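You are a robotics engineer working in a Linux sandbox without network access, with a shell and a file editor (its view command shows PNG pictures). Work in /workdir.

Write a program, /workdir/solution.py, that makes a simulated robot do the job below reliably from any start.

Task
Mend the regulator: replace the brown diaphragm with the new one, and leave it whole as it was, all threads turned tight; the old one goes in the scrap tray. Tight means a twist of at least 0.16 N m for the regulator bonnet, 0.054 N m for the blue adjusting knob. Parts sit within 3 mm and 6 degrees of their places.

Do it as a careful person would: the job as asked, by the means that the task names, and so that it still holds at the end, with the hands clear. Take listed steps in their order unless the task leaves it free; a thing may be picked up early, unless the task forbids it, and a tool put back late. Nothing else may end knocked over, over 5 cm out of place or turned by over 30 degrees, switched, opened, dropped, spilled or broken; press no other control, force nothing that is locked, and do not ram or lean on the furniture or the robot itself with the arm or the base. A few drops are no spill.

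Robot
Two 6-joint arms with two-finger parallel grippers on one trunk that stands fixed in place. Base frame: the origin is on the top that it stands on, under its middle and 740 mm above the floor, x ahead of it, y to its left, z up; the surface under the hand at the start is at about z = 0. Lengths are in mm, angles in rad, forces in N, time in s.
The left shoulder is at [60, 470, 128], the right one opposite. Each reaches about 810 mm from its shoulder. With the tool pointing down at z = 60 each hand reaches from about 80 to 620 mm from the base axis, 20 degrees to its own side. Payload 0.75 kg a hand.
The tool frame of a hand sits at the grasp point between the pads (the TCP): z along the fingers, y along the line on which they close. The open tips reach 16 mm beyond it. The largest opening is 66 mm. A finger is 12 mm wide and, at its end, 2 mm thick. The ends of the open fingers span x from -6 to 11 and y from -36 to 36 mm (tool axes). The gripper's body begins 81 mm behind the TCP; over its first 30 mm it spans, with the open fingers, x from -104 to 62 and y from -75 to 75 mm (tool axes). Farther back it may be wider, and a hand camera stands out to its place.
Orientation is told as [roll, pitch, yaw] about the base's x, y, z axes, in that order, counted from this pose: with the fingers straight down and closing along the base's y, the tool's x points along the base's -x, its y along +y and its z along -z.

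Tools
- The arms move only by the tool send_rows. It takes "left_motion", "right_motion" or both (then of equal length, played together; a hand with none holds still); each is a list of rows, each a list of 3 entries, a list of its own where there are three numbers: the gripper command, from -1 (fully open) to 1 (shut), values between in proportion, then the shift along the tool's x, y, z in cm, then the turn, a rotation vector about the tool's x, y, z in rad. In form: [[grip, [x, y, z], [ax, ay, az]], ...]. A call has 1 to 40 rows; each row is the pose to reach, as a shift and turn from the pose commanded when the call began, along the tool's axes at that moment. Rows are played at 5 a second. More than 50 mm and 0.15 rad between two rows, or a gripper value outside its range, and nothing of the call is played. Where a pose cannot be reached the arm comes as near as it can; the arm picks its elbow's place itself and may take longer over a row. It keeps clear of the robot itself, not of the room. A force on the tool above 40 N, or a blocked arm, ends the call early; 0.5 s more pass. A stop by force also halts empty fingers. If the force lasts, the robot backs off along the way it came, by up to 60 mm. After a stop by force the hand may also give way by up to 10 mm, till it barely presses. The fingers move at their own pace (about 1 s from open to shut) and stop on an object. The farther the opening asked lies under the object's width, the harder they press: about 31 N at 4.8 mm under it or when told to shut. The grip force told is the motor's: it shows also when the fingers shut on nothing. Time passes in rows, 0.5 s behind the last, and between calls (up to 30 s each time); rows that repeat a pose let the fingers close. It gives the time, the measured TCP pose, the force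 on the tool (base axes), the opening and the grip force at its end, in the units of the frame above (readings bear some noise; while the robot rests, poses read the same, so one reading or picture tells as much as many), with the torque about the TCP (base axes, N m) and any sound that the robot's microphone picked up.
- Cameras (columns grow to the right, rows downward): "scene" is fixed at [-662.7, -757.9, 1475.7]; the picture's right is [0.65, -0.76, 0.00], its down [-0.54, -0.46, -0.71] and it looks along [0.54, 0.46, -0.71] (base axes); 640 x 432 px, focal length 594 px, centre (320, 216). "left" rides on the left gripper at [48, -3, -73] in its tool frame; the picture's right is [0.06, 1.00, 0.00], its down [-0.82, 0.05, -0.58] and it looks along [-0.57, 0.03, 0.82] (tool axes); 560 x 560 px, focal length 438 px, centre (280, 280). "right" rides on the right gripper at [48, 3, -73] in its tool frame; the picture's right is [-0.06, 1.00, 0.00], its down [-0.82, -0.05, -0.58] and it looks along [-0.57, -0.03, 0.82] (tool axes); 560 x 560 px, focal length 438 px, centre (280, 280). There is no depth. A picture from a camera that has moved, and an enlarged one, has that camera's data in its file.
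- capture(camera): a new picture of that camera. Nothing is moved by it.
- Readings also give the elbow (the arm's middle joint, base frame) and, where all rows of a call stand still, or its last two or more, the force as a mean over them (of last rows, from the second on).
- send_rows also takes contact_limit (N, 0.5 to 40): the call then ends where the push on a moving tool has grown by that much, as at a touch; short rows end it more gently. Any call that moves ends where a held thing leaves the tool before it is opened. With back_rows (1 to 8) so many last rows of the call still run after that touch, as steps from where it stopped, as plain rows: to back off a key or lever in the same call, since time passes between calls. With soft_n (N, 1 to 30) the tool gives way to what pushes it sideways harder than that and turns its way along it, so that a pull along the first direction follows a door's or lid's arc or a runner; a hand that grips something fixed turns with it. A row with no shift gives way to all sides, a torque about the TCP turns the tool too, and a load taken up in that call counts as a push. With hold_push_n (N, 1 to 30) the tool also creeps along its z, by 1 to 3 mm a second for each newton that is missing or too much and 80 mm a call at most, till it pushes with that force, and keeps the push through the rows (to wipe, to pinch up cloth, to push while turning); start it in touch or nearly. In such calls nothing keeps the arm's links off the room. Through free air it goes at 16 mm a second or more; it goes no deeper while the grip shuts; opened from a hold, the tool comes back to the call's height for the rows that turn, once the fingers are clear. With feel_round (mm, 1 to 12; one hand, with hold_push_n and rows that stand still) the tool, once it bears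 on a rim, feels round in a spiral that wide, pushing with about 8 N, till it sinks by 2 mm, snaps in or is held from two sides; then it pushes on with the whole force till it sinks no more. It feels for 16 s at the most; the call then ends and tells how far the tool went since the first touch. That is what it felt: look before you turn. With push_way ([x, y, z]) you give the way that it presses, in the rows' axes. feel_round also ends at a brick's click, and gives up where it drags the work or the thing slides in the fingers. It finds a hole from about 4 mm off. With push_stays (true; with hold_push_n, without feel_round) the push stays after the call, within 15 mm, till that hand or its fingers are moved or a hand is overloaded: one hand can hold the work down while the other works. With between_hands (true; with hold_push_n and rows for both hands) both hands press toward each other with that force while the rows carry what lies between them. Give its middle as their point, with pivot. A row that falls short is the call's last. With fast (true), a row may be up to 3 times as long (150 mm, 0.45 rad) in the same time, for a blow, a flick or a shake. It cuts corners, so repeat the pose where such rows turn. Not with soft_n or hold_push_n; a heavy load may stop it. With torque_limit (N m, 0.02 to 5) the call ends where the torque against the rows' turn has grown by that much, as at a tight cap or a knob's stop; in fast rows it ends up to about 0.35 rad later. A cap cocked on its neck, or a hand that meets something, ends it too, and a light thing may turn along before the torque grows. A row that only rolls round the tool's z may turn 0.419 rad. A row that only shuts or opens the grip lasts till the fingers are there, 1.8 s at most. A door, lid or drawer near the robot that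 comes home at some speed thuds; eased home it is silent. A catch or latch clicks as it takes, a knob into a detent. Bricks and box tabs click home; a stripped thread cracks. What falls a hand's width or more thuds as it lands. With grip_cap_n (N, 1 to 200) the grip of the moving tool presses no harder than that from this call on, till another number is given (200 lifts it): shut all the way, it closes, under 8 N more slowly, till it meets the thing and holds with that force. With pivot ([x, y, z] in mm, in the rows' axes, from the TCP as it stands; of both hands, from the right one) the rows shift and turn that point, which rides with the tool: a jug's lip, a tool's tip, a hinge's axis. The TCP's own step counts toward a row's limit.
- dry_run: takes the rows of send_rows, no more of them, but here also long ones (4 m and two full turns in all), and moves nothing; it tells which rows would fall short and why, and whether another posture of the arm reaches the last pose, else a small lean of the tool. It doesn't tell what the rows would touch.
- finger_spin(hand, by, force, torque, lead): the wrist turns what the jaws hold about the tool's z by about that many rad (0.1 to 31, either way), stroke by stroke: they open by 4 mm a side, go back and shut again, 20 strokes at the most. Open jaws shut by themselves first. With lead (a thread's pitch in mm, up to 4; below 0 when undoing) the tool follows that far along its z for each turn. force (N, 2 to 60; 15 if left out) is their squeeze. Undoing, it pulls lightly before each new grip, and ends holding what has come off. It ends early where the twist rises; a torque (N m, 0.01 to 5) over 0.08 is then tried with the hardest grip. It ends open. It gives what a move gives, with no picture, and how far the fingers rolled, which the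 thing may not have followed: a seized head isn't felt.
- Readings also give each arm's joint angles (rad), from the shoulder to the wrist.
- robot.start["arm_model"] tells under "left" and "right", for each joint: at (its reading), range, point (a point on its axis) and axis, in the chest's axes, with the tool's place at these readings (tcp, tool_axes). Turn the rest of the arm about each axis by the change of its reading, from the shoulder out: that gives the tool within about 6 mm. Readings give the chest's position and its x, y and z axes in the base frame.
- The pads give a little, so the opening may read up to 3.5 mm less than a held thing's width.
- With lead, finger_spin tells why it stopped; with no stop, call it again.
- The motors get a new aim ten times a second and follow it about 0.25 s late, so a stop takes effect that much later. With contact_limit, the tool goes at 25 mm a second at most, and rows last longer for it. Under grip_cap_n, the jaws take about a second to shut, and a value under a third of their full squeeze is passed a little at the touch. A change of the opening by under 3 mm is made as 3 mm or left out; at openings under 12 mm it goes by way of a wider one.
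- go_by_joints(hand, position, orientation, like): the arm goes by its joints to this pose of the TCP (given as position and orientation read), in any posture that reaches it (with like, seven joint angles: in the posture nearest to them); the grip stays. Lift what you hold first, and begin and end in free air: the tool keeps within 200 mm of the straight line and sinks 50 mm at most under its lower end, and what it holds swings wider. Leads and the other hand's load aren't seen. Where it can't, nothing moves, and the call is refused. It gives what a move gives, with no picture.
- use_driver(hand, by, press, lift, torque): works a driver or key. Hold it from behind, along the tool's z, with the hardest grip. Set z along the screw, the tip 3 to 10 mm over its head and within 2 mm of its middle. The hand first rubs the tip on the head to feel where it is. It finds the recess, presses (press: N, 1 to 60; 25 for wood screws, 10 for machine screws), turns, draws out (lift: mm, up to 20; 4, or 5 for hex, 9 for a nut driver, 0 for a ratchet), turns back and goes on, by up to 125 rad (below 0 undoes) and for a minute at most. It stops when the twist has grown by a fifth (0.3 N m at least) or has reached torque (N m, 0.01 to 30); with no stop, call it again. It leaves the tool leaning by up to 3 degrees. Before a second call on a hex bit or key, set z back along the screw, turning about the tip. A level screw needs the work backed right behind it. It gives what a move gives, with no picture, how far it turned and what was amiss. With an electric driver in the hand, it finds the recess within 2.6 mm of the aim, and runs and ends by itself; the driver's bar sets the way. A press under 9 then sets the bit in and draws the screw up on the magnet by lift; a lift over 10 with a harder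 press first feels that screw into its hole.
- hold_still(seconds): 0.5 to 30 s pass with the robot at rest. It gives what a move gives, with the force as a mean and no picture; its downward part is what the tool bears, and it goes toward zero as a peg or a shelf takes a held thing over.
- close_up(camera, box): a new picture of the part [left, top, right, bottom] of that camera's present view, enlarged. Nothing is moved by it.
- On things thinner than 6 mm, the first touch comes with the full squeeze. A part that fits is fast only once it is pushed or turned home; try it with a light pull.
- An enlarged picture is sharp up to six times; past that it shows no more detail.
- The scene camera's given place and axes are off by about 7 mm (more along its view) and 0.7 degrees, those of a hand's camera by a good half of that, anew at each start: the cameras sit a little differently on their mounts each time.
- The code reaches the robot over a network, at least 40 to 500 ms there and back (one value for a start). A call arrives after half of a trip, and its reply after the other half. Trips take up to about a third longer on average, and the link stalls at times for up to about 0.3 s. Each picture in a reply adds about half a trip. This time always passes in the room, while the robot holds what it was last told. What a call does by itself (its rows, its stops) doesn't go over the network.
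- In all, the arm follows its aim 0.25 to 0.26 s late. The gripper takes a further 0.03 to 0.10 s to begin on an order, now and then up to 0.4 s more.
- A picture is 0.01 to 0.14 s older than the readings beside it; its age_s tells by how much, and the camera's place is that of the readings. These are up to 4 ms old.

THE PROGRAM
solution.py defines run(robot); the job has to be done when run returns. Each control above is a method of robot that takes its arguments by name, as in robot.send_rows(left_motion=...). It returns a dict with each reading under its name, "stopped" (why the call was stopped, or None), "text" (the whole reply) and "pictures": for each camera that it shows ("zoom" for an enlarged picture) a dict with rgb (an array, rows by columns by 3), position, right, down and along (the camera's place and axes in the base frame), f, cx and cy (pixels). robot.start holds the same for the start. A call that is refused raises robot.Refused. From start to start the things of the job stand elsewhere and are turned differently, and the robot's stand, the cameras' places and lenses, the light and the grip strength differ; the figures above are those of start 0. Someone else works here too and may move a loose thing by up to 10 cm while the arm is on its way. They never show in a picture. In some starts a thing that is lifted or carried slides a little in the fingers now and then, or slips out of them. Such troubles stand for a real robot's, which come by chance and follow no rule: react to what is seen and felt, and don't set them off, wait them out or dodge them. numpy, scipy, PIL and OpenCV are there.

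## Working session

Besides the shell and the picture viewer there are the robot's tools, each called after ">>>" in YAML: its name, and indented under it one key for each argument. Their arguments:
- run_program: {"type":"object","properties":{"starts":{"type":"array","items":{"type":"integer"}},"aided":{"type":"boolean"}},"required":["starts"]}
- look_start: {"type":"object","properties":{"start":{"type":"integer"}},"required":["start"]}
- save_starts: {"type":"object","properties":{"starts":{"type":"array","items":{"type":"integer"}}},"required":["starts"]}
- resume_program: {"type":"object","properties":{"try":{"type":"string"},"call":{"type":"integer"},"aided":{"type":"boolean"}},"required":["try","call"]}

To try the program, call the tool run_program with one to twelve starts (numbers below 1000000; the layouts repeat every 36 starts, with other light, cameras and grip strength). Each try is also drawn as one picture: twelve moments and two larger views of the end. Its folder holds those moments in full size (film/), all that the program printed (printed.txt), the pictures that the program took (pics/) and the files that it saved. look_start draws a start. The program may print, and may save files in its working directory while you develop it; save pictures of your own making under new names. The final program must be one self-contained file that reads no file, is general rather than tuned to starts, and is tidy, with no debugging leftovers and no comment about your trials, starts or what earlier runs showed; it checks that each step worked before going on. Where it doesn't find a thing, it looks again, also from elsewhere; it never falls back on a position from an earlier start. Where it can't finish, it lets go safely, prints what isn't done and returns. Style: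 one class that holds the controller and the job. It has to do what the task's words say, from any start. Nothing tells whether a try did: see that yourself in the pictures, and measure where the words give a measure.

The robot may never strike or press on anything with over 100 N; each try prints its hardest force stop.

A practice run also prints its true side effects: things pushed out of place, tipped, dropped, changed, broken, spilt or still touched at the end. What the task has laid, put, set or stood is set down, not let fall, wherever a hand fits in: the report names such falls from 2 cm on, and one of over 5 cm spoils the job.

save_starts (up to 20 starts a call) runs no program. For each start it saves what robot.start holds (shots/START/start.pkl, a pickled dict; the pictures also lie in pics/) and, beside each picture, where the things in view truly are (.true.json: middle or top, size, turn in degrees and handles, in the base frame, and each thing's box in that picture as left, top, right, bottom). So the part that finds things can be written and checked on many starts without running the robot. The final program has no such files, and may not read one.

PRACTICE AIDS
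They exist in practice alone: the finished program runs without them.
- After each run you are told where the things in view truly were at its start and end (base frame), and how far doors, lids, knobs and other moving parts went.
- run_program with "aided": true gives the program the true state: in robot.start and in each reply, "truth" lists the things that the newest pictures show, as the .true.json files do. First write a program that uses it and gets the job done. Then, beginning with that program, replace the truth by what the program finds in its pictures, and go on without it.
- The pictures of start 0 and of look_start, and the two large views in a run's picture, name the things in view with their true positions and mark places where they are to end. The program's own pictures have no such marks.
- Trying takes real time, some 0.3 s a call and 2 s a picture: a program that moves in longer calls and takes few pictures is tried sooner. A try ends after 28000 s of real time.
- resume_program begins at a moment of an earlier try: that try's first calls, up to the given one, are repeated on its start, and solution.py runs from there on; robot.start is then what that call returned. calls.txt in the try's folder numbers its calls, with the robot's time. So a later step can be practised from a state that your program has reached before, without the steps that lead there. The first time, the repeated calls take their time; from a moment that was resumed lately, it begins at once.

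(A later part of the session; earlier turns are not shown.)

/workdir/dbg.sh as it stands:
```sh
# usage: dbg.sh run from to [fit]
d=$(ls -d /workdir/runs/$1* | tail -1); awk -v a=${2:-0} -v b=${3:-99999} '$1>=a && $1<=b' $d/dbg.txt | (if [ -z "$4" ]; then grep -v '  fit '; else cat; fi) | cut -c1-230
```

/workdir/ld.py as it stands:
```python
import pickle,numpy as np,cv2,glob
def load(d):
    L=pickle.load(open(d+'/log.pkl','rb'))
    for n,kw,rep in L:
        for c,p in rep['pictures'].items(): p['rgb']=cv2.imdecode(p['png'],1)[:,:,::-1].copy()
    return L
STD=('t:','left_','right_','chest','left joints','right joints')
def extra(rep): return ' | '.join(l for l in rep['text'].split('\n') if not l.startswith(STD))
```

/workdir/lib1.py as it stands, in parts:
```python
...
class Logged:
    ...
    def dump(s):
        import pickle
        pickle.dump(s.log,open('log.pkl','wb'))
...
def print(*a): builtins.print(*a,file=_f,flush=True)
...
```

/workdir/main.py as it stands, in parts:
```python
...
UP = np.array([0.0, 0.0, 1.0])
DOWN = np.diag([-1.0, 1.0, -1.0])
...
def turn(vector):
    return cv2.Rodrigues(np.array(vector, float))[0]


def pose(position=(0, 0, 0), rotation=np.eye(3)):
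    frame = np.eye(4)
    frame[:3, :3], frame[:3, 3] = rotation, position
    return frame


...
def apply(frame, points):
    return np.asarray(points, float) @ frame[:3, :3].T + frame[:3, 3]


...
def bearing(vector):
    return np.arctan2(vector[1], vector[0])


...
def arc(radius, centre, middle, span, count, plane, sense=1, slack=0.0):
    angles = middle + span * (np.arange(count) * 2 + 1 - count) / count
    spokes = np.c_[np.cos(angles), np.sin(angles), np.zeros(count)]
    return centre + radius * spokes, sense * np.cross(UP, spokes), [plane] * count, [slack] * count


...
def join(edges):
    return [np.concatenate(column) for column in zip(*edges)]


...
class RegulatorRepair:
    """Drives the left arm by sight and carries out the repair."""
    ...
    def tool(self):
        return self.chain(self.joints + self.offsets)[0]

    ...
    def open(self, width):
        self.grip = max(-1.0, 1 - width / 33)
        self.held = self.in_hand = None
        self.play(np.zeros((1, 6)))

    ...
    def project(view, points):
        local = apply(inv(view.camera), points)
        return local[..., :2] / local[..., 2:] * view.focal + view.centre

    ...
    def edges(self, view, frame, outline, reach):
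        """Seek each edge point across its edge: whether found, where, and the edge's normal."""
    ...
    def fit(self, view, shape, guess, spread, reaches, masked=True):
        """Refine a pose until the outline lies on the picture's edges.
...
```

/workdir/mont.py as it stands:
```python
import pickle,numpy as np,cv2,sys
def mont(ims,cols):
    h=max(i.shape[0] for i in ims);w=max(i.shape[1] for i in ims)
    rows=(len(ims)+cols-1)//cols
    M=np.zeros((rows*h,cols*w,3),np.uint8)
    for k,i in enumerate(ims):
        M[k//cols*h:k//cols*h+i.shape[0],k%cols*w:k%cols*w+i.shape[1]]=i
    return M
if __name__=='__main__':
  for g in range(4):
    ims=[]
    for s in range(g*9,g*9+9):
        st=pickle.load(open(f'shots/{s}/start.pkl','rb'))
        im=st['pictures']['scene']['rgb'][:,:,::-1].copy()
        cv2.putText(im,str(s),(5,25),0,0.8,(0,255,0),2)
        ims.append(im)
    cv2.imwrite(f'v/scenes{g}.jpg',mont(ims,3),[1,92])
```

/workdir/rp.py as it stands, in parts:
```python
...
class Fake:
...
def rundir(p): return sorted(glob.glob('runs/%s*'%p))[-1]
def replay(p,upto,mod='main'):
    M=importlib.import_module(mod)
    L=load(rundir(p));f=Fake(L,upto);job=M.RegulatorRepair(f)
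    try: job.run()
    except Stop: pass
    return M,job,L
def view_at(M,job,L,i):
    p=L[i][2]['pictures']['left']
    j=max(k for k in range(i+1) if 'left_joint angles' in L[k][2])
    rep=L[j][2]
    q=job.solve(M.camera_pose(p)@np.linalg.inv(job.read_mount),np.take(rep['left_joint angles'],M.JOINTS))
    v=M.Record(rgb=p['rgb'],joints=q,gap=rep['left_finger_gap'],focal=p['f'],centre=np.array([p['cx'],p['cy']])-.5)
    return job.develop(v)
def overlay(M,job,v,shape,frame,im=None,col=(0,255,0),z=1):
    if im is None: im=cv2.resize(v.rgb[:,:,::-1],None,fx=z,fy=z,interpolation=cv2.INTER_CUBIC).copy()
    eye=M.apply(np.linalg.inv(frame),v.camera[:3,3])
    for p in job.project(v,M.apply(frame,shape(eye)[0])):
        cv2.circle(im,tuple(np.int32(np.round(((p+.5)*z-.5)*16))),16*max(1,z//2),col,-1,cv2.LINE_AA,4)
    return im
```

View /workdir/v/a.jpg

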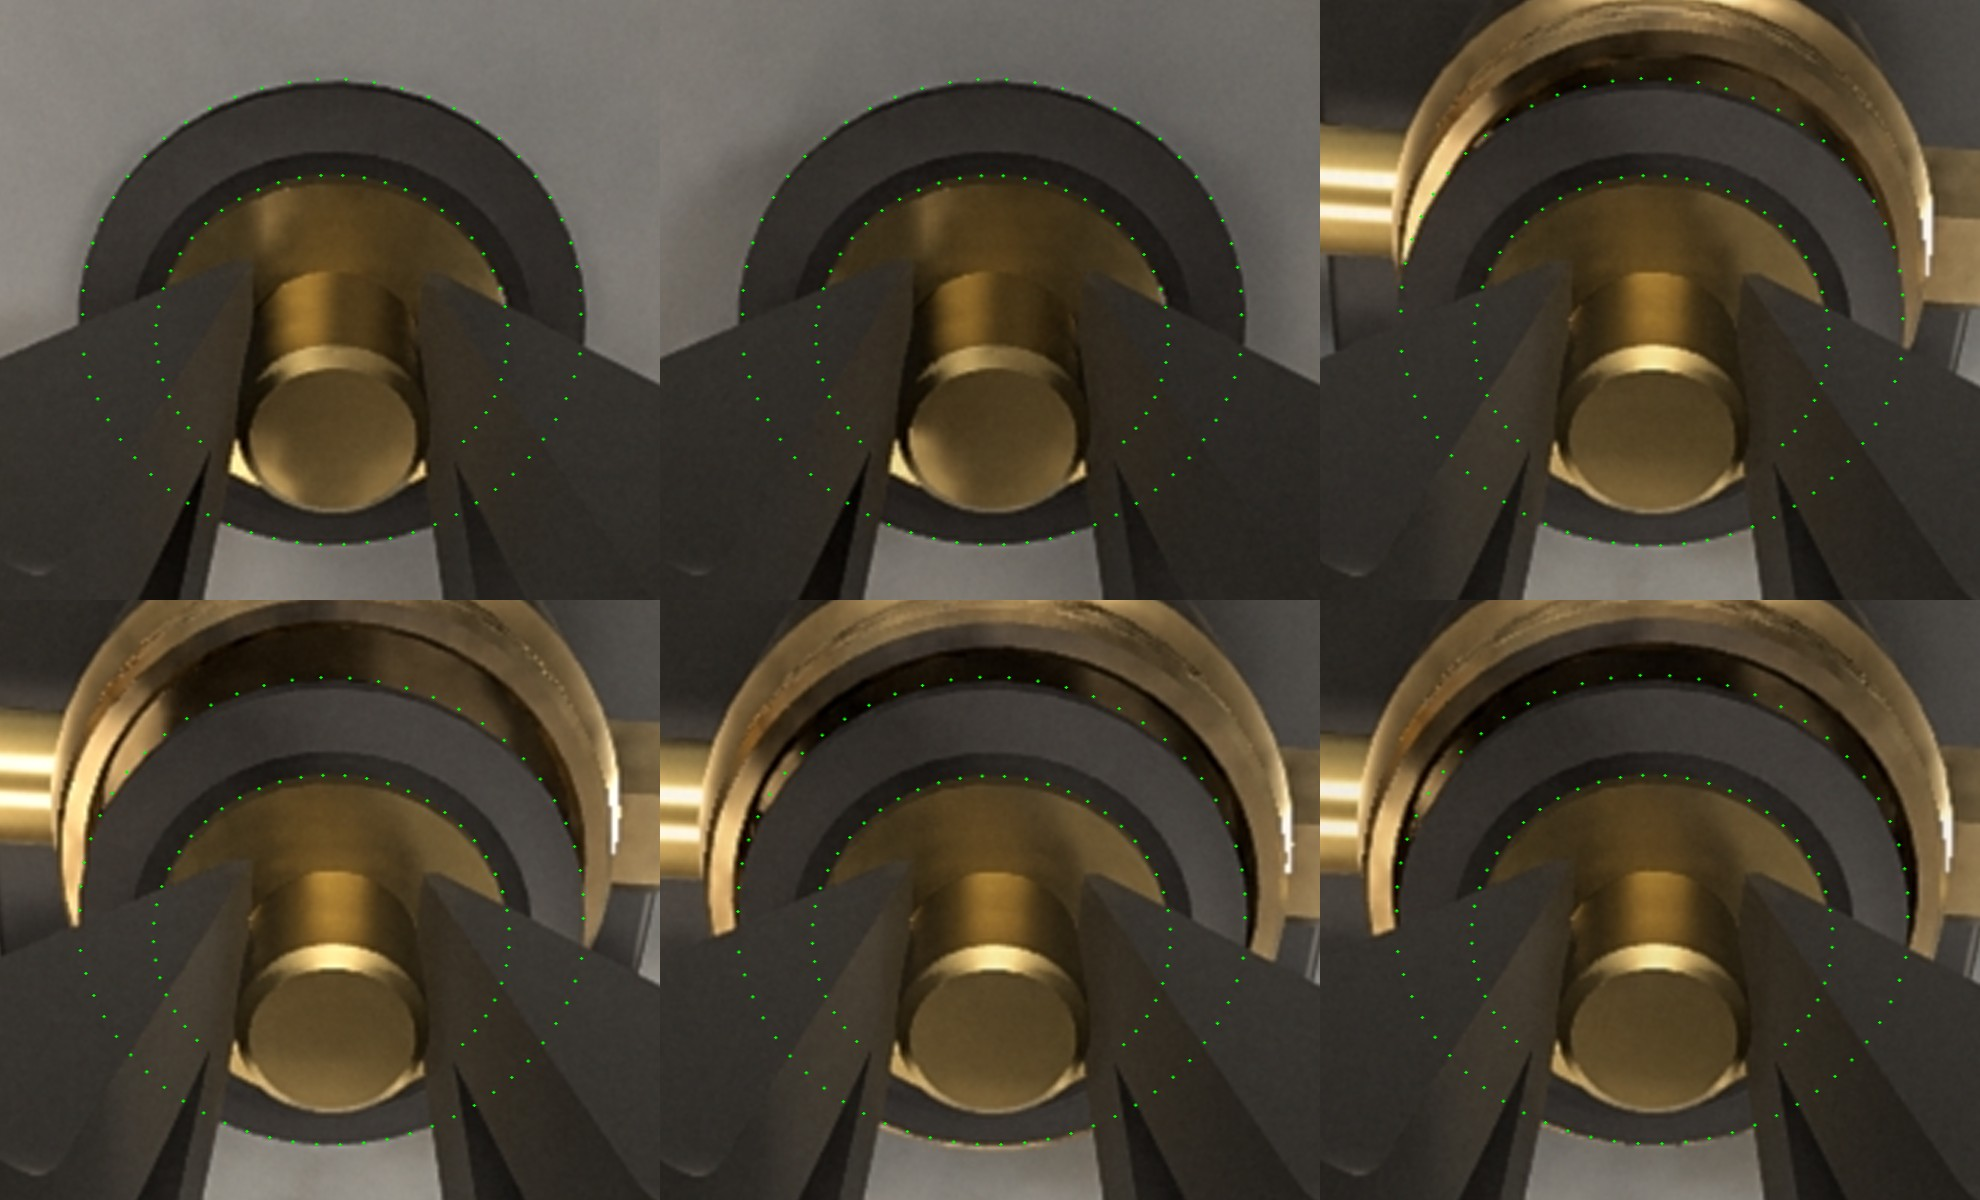

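```bash
cd /workdir && cat > t2.py <<'E'
from rp import *
from mont import mont
import pickle
M,job,L=replay('025',40)
pickle.dump((job.offsets,job.mount,job.gain,job.regulator),open('cal25.pkl','wb'))
o=[]
for i,P in ((185,(339.8,98.6,5)),(190,(339.8,98.6,5)),(194,(339.5,100.9,15)),(158,(304.5,275.8,62)),(161,(304.5,275.8,62)),(165,(304.1,276.3,78)),(168,(221.4,51.1,52)),(181,(223.9,51.1,10))):
    v=view_at(M,job,L,i)
    x,y=map(int,job.project(v,np.array(P,float)))
    im=v.rgb[max(0,y-100):y+100,x-100:x+100,::-1]
    im=np.uint8(255*(im/255.)**.7)
    o.append(cv2.resize(im,(500,500),interpolation=cv2.INTER_CUBIC))
cv2.imwrite('v/a.jpg',mont(o,4),[1,92])
E
time python3 t2.py
```

```text
real	0m7.634s
user	0m7.536s
sys	0m0.313s
```

View /workdir/v/a.jpg

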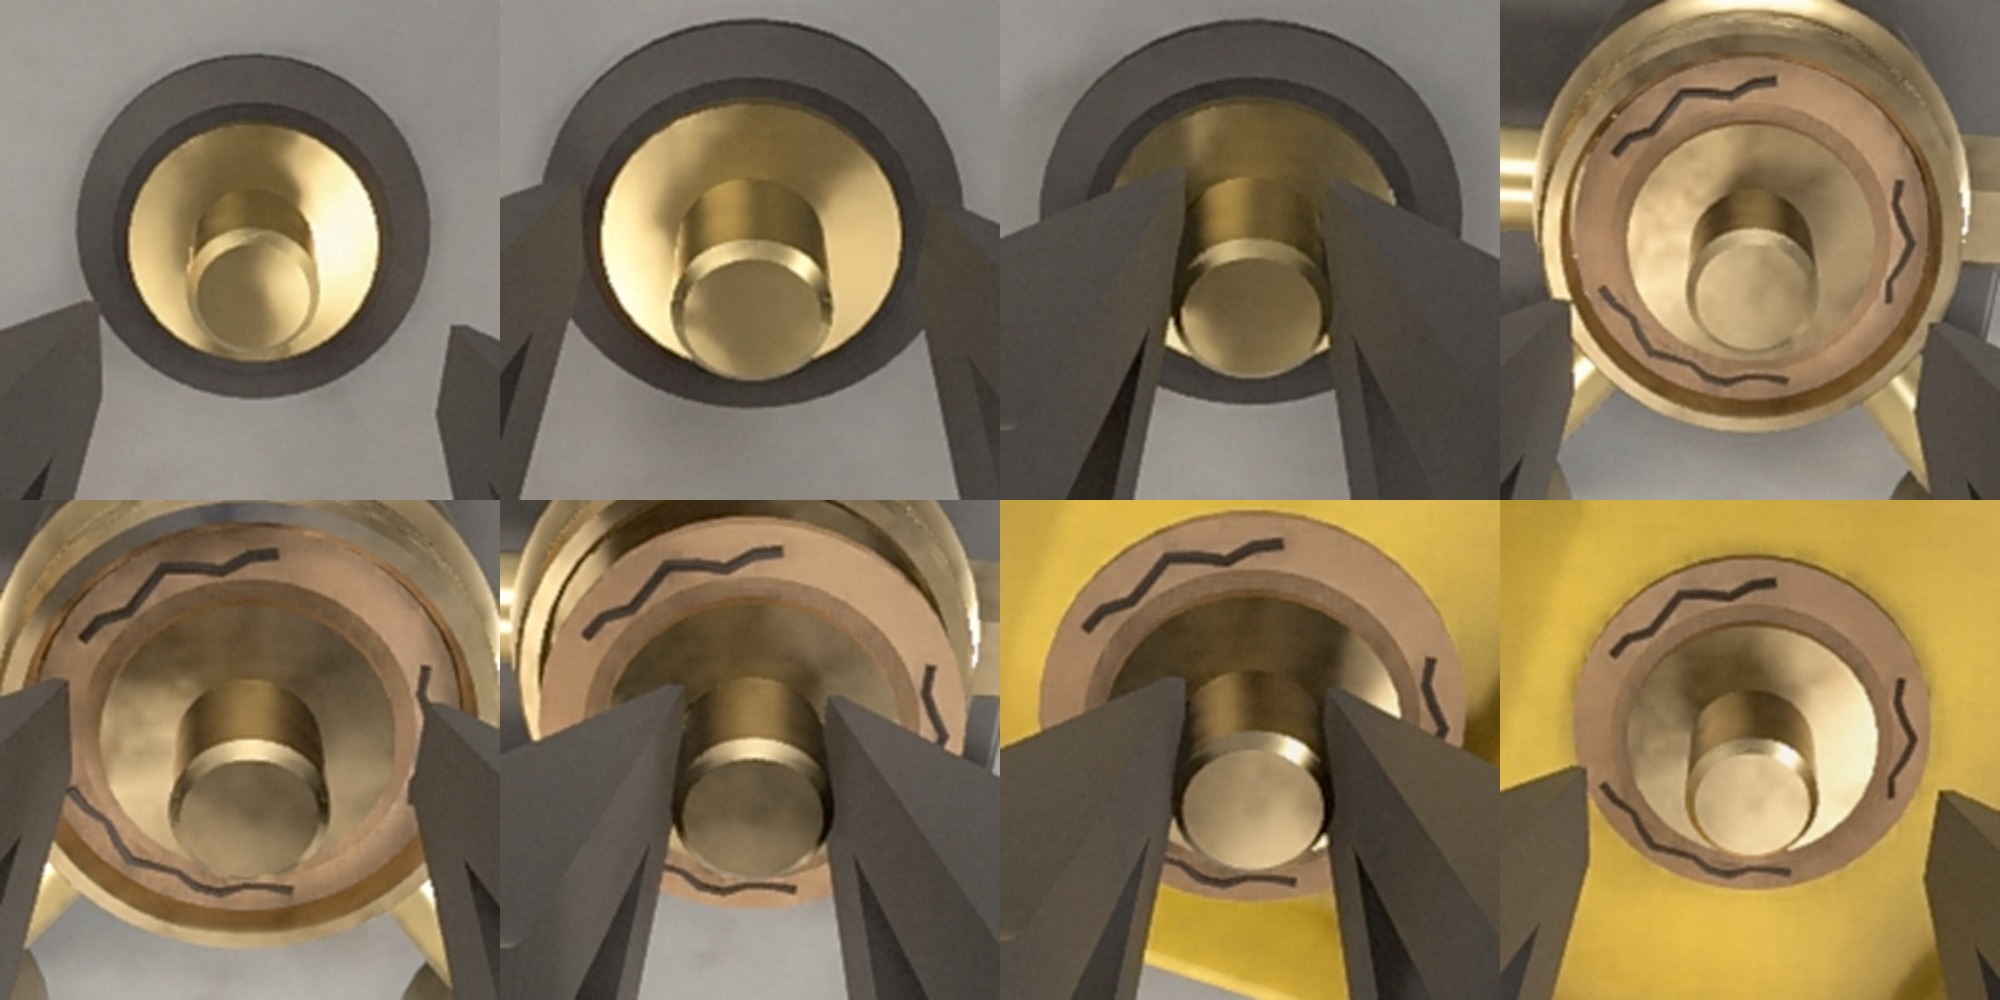

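```bash
cd /workdir && sh dbg.sh 025 320 700 | grep -E 'detect|> |< |shut' | cut -c1-170 | head -90
```

```text
 321      settle -> True n=4 at <[306.6 275.7  83.2] t7.3 y0> err [ 0.1 -0.3 -0. ] F[0.3, -1.1, -1.7]
 322      inspect -> view in_hand [ 1.57 -0.5  15.15] axis [ 3.1 -0.2] place <[303.1 275.4  68.3] t4.2 y0>
 322      site view -> <[304.6 275.5  -0. ] t0.0 y0> 
 336      settle -> False n=14 at <[307.4 275.4  80.6] t4.5 y-0> err [-0.2  0.5 -1.2] F[-15.2, 11.8, 24.8]
 337      inspect -> view in_hand [-0.99 -0.11 18.99] axis [11.4  0.1] place <[306.9 275.4  61.2] t7.0 y-0>
 337      site view -> <[304.6 275.4  -0.2] t0.0 y0> 
 351      settle -> False n=14 at <[307.9 275.7  82.3] t9.6 y2> err [-0.2 -0.4  0.6] F[-0.3, -1.0, 0.6]
 352      creep 59.25 [-0.99 -0.11 18.99] -> True n=1 at <[307.1 276.2  77.3] t10.2 y2> F[-5.1, 3.1, 10.0]
 353      inspect -> view in_hand [ 2.52 -0.25 11.2 ] axis [7.8 0.1] place <[302.8 275.5  66.6] t2.6 y2>
 354      move -> True n=1 at <[307.5 275.9  79.8] t10.4 y3> err [-0.4  0.3  1. ] F[-0.2, -0.6, -8.0]
 354   < install -> False 
 355     inspect -> view in_hand [ 2.46  0.08 12.79] axis [6.5 0. ] place <[302.8 275.6  67.6] t3.9 y3>
 355   > install new diaphragm t=534.9
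 356      move -> True n=1 at <[307.  276.3  86.5] t10.4 y3> err [ 0.5 -0.4  1.6] F[0.7, -0.1, -8.8]
 357      move -> True n=1 at <[306.9 278.2  84.9] t6.8 y0> err [ 1.6 -2.4  1.6] F[9.4, -6.9, -0.3]
 358      inspect -> view in_hand [-0.65 -0.09 19.19] axis [ 9.2 -0.2] place <[305.4 278.3  66.1] t2.5 y0>
 358      site view -> <[304.5 275.6   0.2] t0.0 y0> 
 360      settle -> True n=2 at <[306.7 275.   90.4] t9.7 y0> err [ 0.2  0.8 -1.1] F[2.2, -1.2, -7.6]
 361      inspect -> view in_hand [-1.13  0.   20.23] axis [10.9 -0.4] place <[304.5 275.   70. ] t1.3 y0>
 361      site view -> <[304.6 275.6  -0.2] t0.0 y0> 
 365      settle -> True n=4 at <[307.5 275.4  84.2] t10.3 y-1> err [0.2 0.2 0. ] F[-4.0, 2.4, 2.1]
 366      inspect -> view in_hand [ 0.92 -0.21 16.31] axis [ 5.7 -0.6] place <[303.6 275.4  68.3] t4.6 y-1>
 366      site view -> <[304.5 275.6  -0.1] t0.0 y0> 
 380      settle -> False n=14 at <[307.2 274.7  80.7] t7.4 y-2> err [ 0.1  1.  -0.3] F[-4.0, 1.4, -1.7]
 381      inspect -> view in_hand [ 2.95  0.04 13.24] axis [ 2.1 -0.4] place <[302.8 275.4  67.6] t5.4 y-2>
 381      site view -> <[304.7 275.6  -0.1] t0.0 y0> 
 395      settle -> False n=14 at <[308.3 274.7  77.4] t3.5 y-1> err [ 0.2  0.8 -0.1] F[-13.1, 10.0, 16.8]
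 396      inspect -> view in_hand [ 5.45  0.3  11.31] axis [ 0.7 -0.1] place <[302.3 275.2  66.2] t2.9 y-1>
 396      site view -> <[304.7 275.3  -0.2] t0.0 y0> 
 399      settle -> False n=3 at <[308.  275.   77.3] t1.6 y-1> err [ 2.6 -0.2 -2. ] F[-4.1, 3.1, 3.6]
 401      creep 59.27 [ 5.45  0.3  11.31] -> False n=2 at <[308.  275.   77.4] t1.6 y-1> F[-0.1, -0.1, 5.2]
 402      inspect -> view in_hand [ 5.5   0.25 11.49] axis [-0.2 -0.1] place <[302.3 275.2  66. ] t1.9 y-1>
 403      move -> True n=1 at <[308.2 274.6  78.2] t1.5 y-0> err [-0.1  0.4  3.5] F[-2.8, 2.4, -6.1]
 403   < install -> False 
 404     inspect -> view in_hand [ 5.86  0.36 11.86] axis [-1.1 -0.1] place <[302.3 275.3  66.6] t2.4 y-0>
 404   > install new diaphragm t=585.1
 405      move -> True n=1 at <[313.8 270.6  92. ] t0.5 y-0> err [-5.7  4.  -3.5] F[1.1, -0.8, -6.3]
 406      move -> True n=1 at <[317.3 272.7  88.4] t3.1 y1> err [-7.1  2.8 -2.4] F[9.3, -7.8, -0.9]
 407      inspect -> view in_hand [ 3.4  -0.01 19.16] axis [-1.5 -0.5] place <[314.7 272.9  69.1] t1.5 y1>
 407      site view -> <[304.9 275.7   0.3] t0.0 y0> 
 410      settle -> True n=3 at <[308.1 276.   90.8] t1.4 y0> err [-0.3 -0.1 -1.3] F[5.2, -3.1, -3.6]
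 411      inspect -> view in_hand [ 2.94 -0.01 20.18] axis [-0.4 -0.7] place <[305.8 276.   70.6] t1.0 y0>
 411      site view -> <[304.9 275.7   0.1] t0.0 y0> 
 425      settle -> False n=14 at <[308.6 275.6  85.1] t0.5 y0> err [-0.6  0.1 -0.4] F[2.6, -1.2, -2.8]
 426      inspect -> view in_hand [ 2.79  0.   20.52] axis [ 0.  -0.8] place <[305.9 275.6  64.4] t1.1 y0>
 426      site view -> <[304.7 275.5   0.1] t0.0 y0> 
 440      settle -> False n=14 at <[308.1 275.2  85.1] t0.4 y1> err [-0.4  0.4 -0.2] F[-2.2, 2.2, -2.1]
 441      inspect -> view in_hand [ 3.7  -0.19 18.65] axis [-1.7 -0.8] place <[304.5 275.2  66.4] t2.3 y1>
 441      site view -> <[305.  275.6   0. ] t0.0 y0> 
 455      settle -> False n=14 at <[310.4 274.7  83.3] t1.1 y1> err [-2.   1.2 -0.2] F[-5.1, 4.2, -0.9]
 456      inspect -> view in_hand [ 3.36 -0.22 18.79] axis [-0.3 -0.7] place <[306.8 274.9  64.1] t1.9 y1>
 456      site view -> <[304.8 275.6  -0.1] t0.0 y0> 
 470      settle -> False n=14 at <[308.5 275.7  83. ] t2.5 y-0> err [-0.2  0.1  0. ] F[-6.5, 6.0, -2.6]
 475      creep 59.40 [ 3.36 -0.22 18.79] -> True n=5 at <[308.7 275.1  78.1] t3.1 y-0> F[-8.2, 6.8, 3.3]
 476      inspect -> view in_hand [ 5.92 -0.08 11.65] axis [ 0.  -0.2] place <[302.2 275.4  66.8] t3.3 y-0>
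 477      move -> True n=1 at <[308.6 274.7  80.2] t3.4 y-0> err [0.1 0.4 1.4] F[-1.1, 1.9, -10.6]
 477   < install -> False 
 478     inspect -> view in_hand [ 5.65  0.24 13.25] axis [-0.4  0.7] place <[302.3 275.3  67.3] t3.6 y-0>
 478   > install new diaphragm t=657.8
 479      move -> True n=1 at <[311.  272.6  91.5] t2.8 y-0> err [-2.4  2.1 -2.7] F[0.1, 0.5, -8.4]
 480      move -> True n=1 at <[312.2 274.6  87.4] t0.7 y0> err [-2.1  0.8  0. ] F[9.2, -6.9, -1.8]
 481      inspect -> view in_hand [ 2.66 -0.13 19.81] axis [1.9 0.2] place <[309.6 274.6  67.3] t2.6 y0>
 481      site view -> <[304.7 275.8  -0.1] t0.0 y0> 
 484      settle -> True n=3 at <[307.8 276.1  89.8] t2.1 y0> err [ 0.1 -0.2 -0.1] F[-6.8, 4.8, -4.3]
 485      inspect -> view in_hand [ 2.67 -0.13 19.8 ] axis [ 2.  -0.1] place <[304.3 275.5  70.1] t0.3 y0>
 485      site view -> <[304.8 275.4   0. ] t0.0 y0> 
 499      settle -> False n=14 at <[309.1 274.8  83.4] t3.0 y-1> err [-0.7  0.6  0.7] F[-2.9, 0.7, 0.2]
 500      inspect -> view in_hand [ 3.14 -0.26 18.9 ] axis [ 1.  -0.2] place <[304.9 274.8  64.6] t2.1 y-1>
 500      site view -> <[304.8 275.7   0.1] t0.0 y0> 
 514      settle -> False n=14 at <[310.2 275.   83.3] t2.8 y1> err [-1.6  0.8 -0.1] F[-2.2, 1.9, 2.2]
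 515      inspect -> view in_hand [ 3.02 -0.22 19.08] axis [ 1.2 -0.2] place <[306.3 275.   64.1] t1.7 y1>
 515      site view -> <[304.8 275.7  -0. ] t0.0 y0> 
 529      settle -> False n=14 at <[309.1 275.7  83.6] t3.1 y0> err [-0.7  0.1 -0.3] F[-0.2, 0.8, -2.9]
 530      inspect -> view in_hand [ 3.03 -0.2  19.13] axis [ 1.1 -0.2] place <[305.3 275.5  64.4] t2.2 y0>
 530      site view -> <[304.8 275.6  -0. ] t0.0 y0> 
 544      settle -> False n=14 at <[308.8 275.7  83.5] t3.4 y0> err [-0.4  0.  -0.1] F[-1.2, 0.2, -2.8]
 546      creep 59.47 [ 3.03 -0.2  19.13] -> True n=2 at <[308.4 275.7  78.3] t4.1 y0> F[-3.6, 3.0, 4.3]
 547      inspect -> view in_hand [ 4.49  0.2  14.18] axis [ 4.1 -0. ] place <[303.2 275.9  64.4] t0.9 y0>
 548      move -> True n=1 at <[308.3 275.9  85.2] t4.1 y0> err [ 0.1 -0.3 -1.1] F[-0.6, -0.7, -8.9]
 548   < install -> False 
 549     inspect -> view in_hand [ 4.36 -0.7  16.45] axis [-1.2  0.2] place <[302.9 275.4  69.1] t5.1 y0>
 549   > install new diaphragm t=729.1
 550      move -> True n=1 at <[308.2 276.3  89.1] t4.1 y0> err [ 0.1 -0.3  0.9] F[-0.4, -0.6, -8.3]
 551      move -> True n=1 at <[308.7 277.1  90.2] t1.4 y0> err [-0.2 -0.6  0.4] F[10.1, -7.1, -0.3]
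 552      inspect -> view in_hand [ 2.51 -0.11 20.09] axis [ 2.2 -0. ] place <[307.  277.4  70. ] t3.5 y0>
 552      site view -> <[305.1 275.8   0. ] t0.0 y0> 
 553      settle -> True n=1 at <[308.8 276.   89.7] t2.1 y0> err [-0.4 -0.1  0.3] F[-8.0, 5.6, -2.8]
 554      inspect -> view in_hand [ 2.62 -0.09 19.91] axis [ 2.1 -0.3] place <[305.5 276.   69.9] t0.2 y0>
 554      site view -> <[304.8 275.6  -0.1] t0.0 y0> 
 568      settle -> False n=14 at <[308.8 275.6  84.5] t3.5 y0> err [-0.4  0.  -0.4] F[-5.4, 5.3, -2.6]
```

```bash
cd /workdir && sh dbg.sh 025 660 700 | cut -c1-170 | grep -v '!!' | tail -32; cat > geo6.py <<'E'
from rp import *
import pickle,main as M
from main import *
from scipy.optimize import least_squares
np.set_printoptions(suppress=True,precision=2,linewidth=200)
L=load(rundir('025'));job=M.RegulatorRepair(Fake(L,0))
job.offsets,job.mount,job.gain,job.regulator=pickle.load(open('cal25.pkl','rb'))
def shape(eye,g):
    near,far=bearing(eye),bearing(-eye)
    return [arc(22+g[0],0*UP,near,1.5,40,'black'),arc(22+g[0],g[1]*UP,far,1.5,40,'black'),
      arc(g[2],g[3]*UP,near,1.5,40,'dark'),arc(g[4],g[5]*UP,near,1.2,40,'brass'),arc(g[6],g[7]*UP,far,.8,14,'brass')]
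g0=np.array([0,1.2,17.3,1.2,15.15,3.,6,18.])
P={185:(339.8,98.6,0),190:(339.8,98.6,0),192:(340,99.1,0)}
V={i:view_at(M,job,L,i) for i in P}
X={i:np.r_[P[i],0,0.] for i in P}
fr=lambda x:pose(x[:3],turn([x[3],x[4],0]))
g=g0.copy()
for it,reach in enumerate((3,2,2,2)):
    obs=[]
    for i,v in V.items():
        eye=apply(inv(fr(X[i])),v.camera[:3,3]);sh=shape(eye,g);ol=join(sh);k=np.concatenate([[n]*len(s[0]) for n,s in enumerate(sh)])
        f,t,n=job.edges(v,fr(X[i]),ol,reach);f&=v.free[tuple(np.int32(t).T[::-1])]>0
        if i==185:f&=k!=4
        obs.append((i,eye,f,t,n,k))
    def res(z,det=False):
        g=z[:8];r=[]
        for j,(i,eye,f,t,n,k) in enumerate(obs):
            x=z[8+5*j:13+5*j]
            e=((job.project(V[i],apply(fr(x),join(shape(eye,g))[0]))-t)*n).sum(1)
            if det: print(i,x*[1,1,1,57,57],[(int((f&(k==a)).sum()),round(e[f&(k==a)].mean(),2),round(e[f&(k==a)].std(),2)) for a in range(5) if (f&(k==a)).any()])
            r+=[e[f]/.3,[x[2]/.3,x[3]/.004,x[4]/.004]]
        return np.r_[np.concatenate(r),(g-g0)/[.05,.3,1,.5,1,.5,1,.05]]
    z=least_squares(res,np.r_[g,np.concatenate(list(X.values()))],loss='soft_l1').x
    g=z[:8]
    for j,i in enumerate(V):X[i]=z[8+5*j:13+5*j]
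print(g);res(z,True)
E
python3 geo6.py
```

```text
 678      inspect -> view in_hand [ 5.66 -0.29 11.36] axis [ 1.9 -0.1] place <[302.4 275.2  66.8] t2.6 y-1>
 679        TRUE new diaphragm [301.0, 270.0, 70.0] tilt 1 [60.0, 79.0]
 679      move -> True n=1 at <[309.1 275.9  81.2] t4.5 y-1> err [-0.4 -0.4  0. ] F[-0.4, -1.1, -7.8]
 679   < install -> False 
 679  > withdraw t=860.2
 679   > park new diaphragm t=860.2
 679      bare_spot new diaphragm -> <[280. 440.   0.] t0.0 y0> 
 679    > set_down new diaphragm <[280. 440.   0.] t0.0 y0> t=860.2
 679       grasp_pose new diaphragm [280.  440.   12.5] -> <[280.  440.   22.5] t0.0 y27> 
 680         TRUE new diaphragm [300.0, 271.0, 77.0] tilt 1 [67.0, 87.0]
 680       move -> True n=1 at <[308.6 276.1  88.6] t4.4 y-1> err [ 0.5 -0.2 -0.3] F[0.6, -0.7, -7.3]
 681         TRUE new diaphragm [281.0, 435.0, 78.0] tilt 2 [68.0, 88.0]
 681       move -> True n=1 at <[285.5 442.3  89.5] t1.7 y26> err [-0.2  0.7 -1.2] F[8.9, -2.2, 0.1]
 682         TRUE new diaphragm [282.0, 436.0, 23.0] tilt 1 [13.0, 32.0]
 682       move -> True n=1 at <[286.5 442.8  33.5] t2.1 y27> err [-1.3  0.1 -0.4] F[1.5, 0.1, 5.5]
 683         TRUE new diaphragm [281.0, 436.0, 22.0] tilt 1 [12.0, 32.0]
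 683       inspect -> view in_hand [ 2.14 -0.08 20.35] axis [ 4.2 -0.3] place <[283.7 441.1  12.8] t1.9 y27>
 684         TRUE new diaphragm [277.0, 433.0, 13.0] tilt 1 [3.0, 22.0]
 684       move -> True n=1 at <[282.6 440.2  23.7] t4.5 y26> err [0.6 1.5 0.4] F[0.7, -0.1, 4.4]
 685       inspect -> view in_hand [ 2.09 -0.06 20.53] axis [ 4.5 -0.4] place <[279.3 438.5   3.1] t0.1 y27>
 686         TRUE new diaphragm [276.0, 434.0, 10.0] tilt 2 [0.0, 19.0]
 688         TRUE new diaphragm [276.0, 434.0, 9.0] tilt 1 [0.0, 19.0]
 688       creep -0.46 [ 2.09 -0.06 20.53] -> True n=3 at <[281.5 441.7  20.1] t5.1 y27> F[-6.3, 0.7, 8.4]
 688    < set_down -> True 
 688    > release new diaphragm t=873.6
 690        TRUE new diaphragm [272.0, 441.0, 9.0] tilt 0 [0.0, 18.0]
 691       move -> True n=1 at <[283.8 443.5  49.6] t5.3 y28> err [ 0.1 -1.3  1.9] F[0.6, -1.0, -8.2]
 692       detect view new diaphragm <[278.  439.9  -0.1] t0.7 y27> 40 -> <[274.2 446.7  -0.1] t0.3 y-0> 
 692    < release -> (view,<[274.2 446.7  -0.1] t0.3 y-0>) 
 692   < park -> True 
 694     move -> True n=1 at <[282.  447.5 260.4] t0.2 y28> err [ 2.5 -2.9 -0.4] F[-6.5, 1.8, -8.0]
 694  < withdraw -> None 
[-0.    1.42 17.3   2.63 15.27  2.37  6.88 17.97]
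185 [339.89  98.51  -0.07   0.03   0.06] [(40, np.float64(-0.0), np.float64(0.16)), (36, np.float64(0.02), np.float64(0.08)), (40, np.float64(-0.04), np.float64(0.13)), (40, np.float64(0.01), np.float64(0.26))]
190 [339.79  98.57  -0.09  -0.34  -0.18] [(35, np.float64(0.01), np.float64(0.12)), (26, np.float64(-0.01), np.float64(0.1)), (32, np.float64(-0.03), np.float64(0.09)), (40, np.float64(0.02), np.float64(0.21)), (14, np.float64(0.0), np.float64(0.32))]
192 [340.02  99.1    0.01  -0.15  -0.25] [(40, np.float64(-0.05), np.float64(0.23)), (11, np.float64(-0.01), np.float64(0.08)), (35, np.float64(0.07), np.float64(0.12)), (39, np.float64(-0.04), np.float64(0.21)), (14, np.float64(-0.04), np.float64(0.23))]
```

```bash
cd /workdir && cat > geo7.py <<'E'
from rp import *
import pickle,main as M
from main import *
np.set_printoptions(suppress=True,precision=2,linewidth=200)
L=load(rundir('025'));job=M.RegulatorRepair(Fake(L,0))
job.offsets,job.mount,job.gain,job.regulator=pickle.load(open('cal25.pkl','rb'))
def shape(eye,outer=True,slack=0):
    near,far=bearing(eye),bearing(-eye)
    return join([arc(22,0*UP,near,1.5,30,'black',slack=slack),arc(22,1.4*UP,far,1.5,30,'black',slack=slack)]*outer+[
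      arc(17.3,2.63*UP,near,1.5,36,'dark'),arc(15.27,2.37*UP,near,1.3,30,'brass'),arc(6.88,18*UP,far,.8,12,'brass')])
for i in (192,194,197,200,215,230,245,268,273,275,290,683,685):
    v=view_at(M,job,L,i);print(i,end=' ')
    for kw in (dict(),dict(outer=False),dict(slack=.3)):
        f=job.fit(v,partial(shape,**kw),v.tool@pose([0,0,22],DOWN),[3,.7,3,.015,.08,.001],[4,2.5,1.5,.8,.6])
        h=inv(v.tool)@f.pose;print(h[:3,3],np.degrees(h[:2,2]).round(1),f.hits,'%.2f'%f.share,end=' | ')
    print()
E
python3 geo7.py
```

```text
192 [-1.36 -0.13 22.76] [0.7 0.2] 108 1.00 | [-1.36 -0.11 22.93] [0.2 0.1] 71 1.00 | [-1.36 -0.12 22.77] [0.7 0.1] 108 1.00 | 
194 [-1.36 -0.12 22.73] [0.8 0.2] 108 1.00 | [-1.36 -0.11 22.97] [0.2 0.1] 71 1.00 | [-1.37 -0.12 22.76] [0.8 0.1] 108 1.00 | 
197 [-1.28 -0.08 22.61] [ 0.6 -0.2] 95 0.87 | [-1.28 -0.12 22.83] [0. 0.] 71 1.00 | [-1.28 -0.11 22.62] [ 0.6 -0.1] 102 0.94 | 
200 [-1.27 -0.1  22.58] [ 0.6 -0.1] 96 0.88 | [-1.3  -0.1  22.86] [-0.  -0.1] 71 1.00 | [-1.29 -0.1  22.62] [ 0.6 -0.1] 104 0.95 | 
215 [-1.29 -0.09 22.7 ] [ 0.4 -0.2] 86 0.79 | [-1.28 -0.1  22.89] [-0.2 -0.1] 71 1.00 | [-1.28 -0.1  22.71] [ 0.4 -0.1] 93 0.85 | 
230 [-1.28 -0.08 22.68] [ 0.5 -0.2] 88 0.81 | [-1.28 -0.09 22.88] [-0.1 -0.1] 71 1.00 | [-1.28 -0.09 22.69] [ 0.4 -0.1] 93 0.85 | 
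245 [-1.59 -0.13 22.33] [ 2.7 -0. ] 86 0.80 | [-1.6  -0.14 22.58] [2. 0.] 70 1.00 | [-1.6  -0.14 22.35] [2.7 0. ] 90 0.83 | 
268 [-1.24 -0.42 21.66] [-3.1  0.1] 73 0.68 | [-1.58 -0.24 20.04] [3.7 0. ] 62 0.94 | [-1.43 -0.25 18.9 ] [ 6.2 -0. ] 90 0.87 | 
273 [-1.24 -0.1  21.59] [-3.1 -0.1] 76 0.72 | [-1.55 -0.23 19.91] [3.8 0. ] 62 0.94 | [-1.54 -0.2  19.96] [ 3.6 -0.1] 84 0.79 | 
275 [-1.29 -0.24 21.69] [-3.   0.2] 81 0.76 | [-1.55 -0.2  20.02] [ 3.5 -0.1] 63 0.93 | [-1.34 -0.16 21.61] [-2.5 -0. ] 84 0.79 | 
290 [-1.43 -0.21 21.91] [-3.   0.1] 72 0.67 | [-1.5  -0.18 19.86] [3.7 0. ] 63 0.94 | [-1.37 -0.2  18.76] [6.3 0.1] 78 0.76 | 
683 [ 1.92 -0.06 20.76] [ 3.4 -0.1] 107 0.93 | [ 1.94 -0.05 21.03] [ 2.6 -0.1] 68 0.88 | [ 1.93 -0.06 20.76] [ 3.3 -0.1] 107 0.93 | 
685 [ 1.94 -0.05 20.76] [3.4 0.1] 109 0.96 | [ 1.95 -0.04 21.08] [2.5 0.1] 72 0.94 | [ 1.94 -0.05 20.77] [3.4 0.1] 110 0.96 | 
```

```bash
cd /workdir && cat > geo8.py <<'E'
exec(open('geo7.py').read().split('for i in')[0])
from mont import mont
o=[]
for i in (245,275,290,366,411,683):
    v=view_at(M,job,L,i)
    for kw in (dict(),dict(outer=False)):
      print(i,end=' ');best=None
      for lean in (0,.15,-.15,.3):
        pv=pose([0,0,12.5])
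        f=job.fit(v,partial(shape,**kw),v.tool@pose([0,0,22.5],DOWN)@pv@pose(rotation=turn([0,lean,0]))@inv(pv),[3,.7,3,.015,.15,.001],[4,2.5,1.5,.8,.6])
        h=inv(v.tool)@f.pose;print(h[:3,3].round(1),np.degrees(h[0,2]).round(1),f.hits,'%.2f'%f.share,end=' | ')
        if best is None or f.share>best.share:best=f
      print()
    im=overlay(M,job,v,shape,best.pose,z=3);x,y=map(int,job.project(v,best.pose[:3,3])*3)
    o.append(im[max(0,y-330):y+270,x-330:x+330])
cv2.imwrite('v/a.jpg',mont(o,3),[1,90])
E
python3 geo8.py
```

```text
245 [-1.6 -0.1 22.3] 2.7 86 0.80 | [-0.9 -0.1 24.8] -8.7 87 0.79 | [-1.6 -0.1 22.3] 2.7 86 0.80 | [-0.8 -0.  24.7] -9.0 88 0.80 | 
245 [-1.6 -0.1 22.5] 2.3 70 1.00 | [-1.6 -0.1 22.8] 1.5 70 1.00 | [-1.6 -0.1 22.2] 3.1 70 1.00 | [-1.6 -0.1 23.1] 0.5 71 1.00 | 
275 [ 0.3  0.2 21.7] -11.6 62 0.56 | [ 0.4  0.2 21.7] -11.9 64 0.58 | [-1.4 -0.2 18.8] 6.5 80 0.78 | [ 0.6  0.1 21.3] -12.1 59 0.54 | 
275 [-1.5 -0.2 19.7] 4.4 61 0.92 | [-1.6 -0.2 20.2] 3.0 63 0.93 | [-1.5 -0.2 19.2] 5.7 61 0.92 | [-1.5 -0.2 20.6] 1.7 63 0.94 | 
290 [ 0.8  0.7 21.2] -11.9 58 0.52 | [ 0.8  0.6 21.2] -12.1 59 0.53 | [-1.4 -0.2 18.8] 6.4 74 0.72 | [ 1.8  0.  19.6] -13.8 53 0.47 | 
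290 [-1.5 -0.2 19.7] 4.3 62 0.94 | [-1.5 -0.2 20.1] 3.3 63 0.94 | [-1.5 -0.2 19.2] 5.5 62 0.94 | [-1.5 -0.2 20.6] 1.8 63 0.94 | 
366 [-0.2 -0.3 18.2] 6.2 80 0.74 | [ 1.7 -0.1 20.9] -13.0 56 0.49 | [-0.2 -0.3 18.2] 6.2 80 0.74 | [ 1.8 -0.2 20.8] -13.0 56 0.49 | 
366 [-0.8 -0.1 20.7] 1.7 62 0.89 | [-0.7 -0.1 20.7] 0.9 63 0.90 | [-0.7 -0.1 20. ] 3.3 63 0.90 | [-0.6 -0.1 20.7] 0.5 63 0.90 | 
411 [ 2.4  0.  21. ] -1.1 104 0.90 | [ 2.4  0.  21. ] -1.1 104 0.90 | [ 2.4  0.  21. ] -1.1 104 0.90 | [ 2.5  0.  21.5] -2.9 95 0.81 | 
411 [ 2.4  0.  21.3] -2.0 78 1.00 | [ 2.5  0.  21.4] -2.7 78 1.00 | [ 2.4 -0.  21.1] -1.3 78 1.00 | [ 2.5  0.  21.6] -3.2 78 1.00 | 
683 [ 1.9 -0.1 20.8] 3.4 107 0.93 | [ 1.9 -0.1 20.8] 3.4 107 0.93 | [ 1.9 -0.1 20.8] 3.4 107 0.93 | [ 2.2  0.  23.4] -5.6 109 0.93 | 
683 [ 1.9 -0.1 20.9] 3.1 69 0.90 | [ 1.9 -0.1 21.1] 2.3 68 0.88 | [ 1.9 -0.1 20.6] 3.8 69 0.90 | [ 2.  -0.  21.4] 1.3 68 0.87 | 
```

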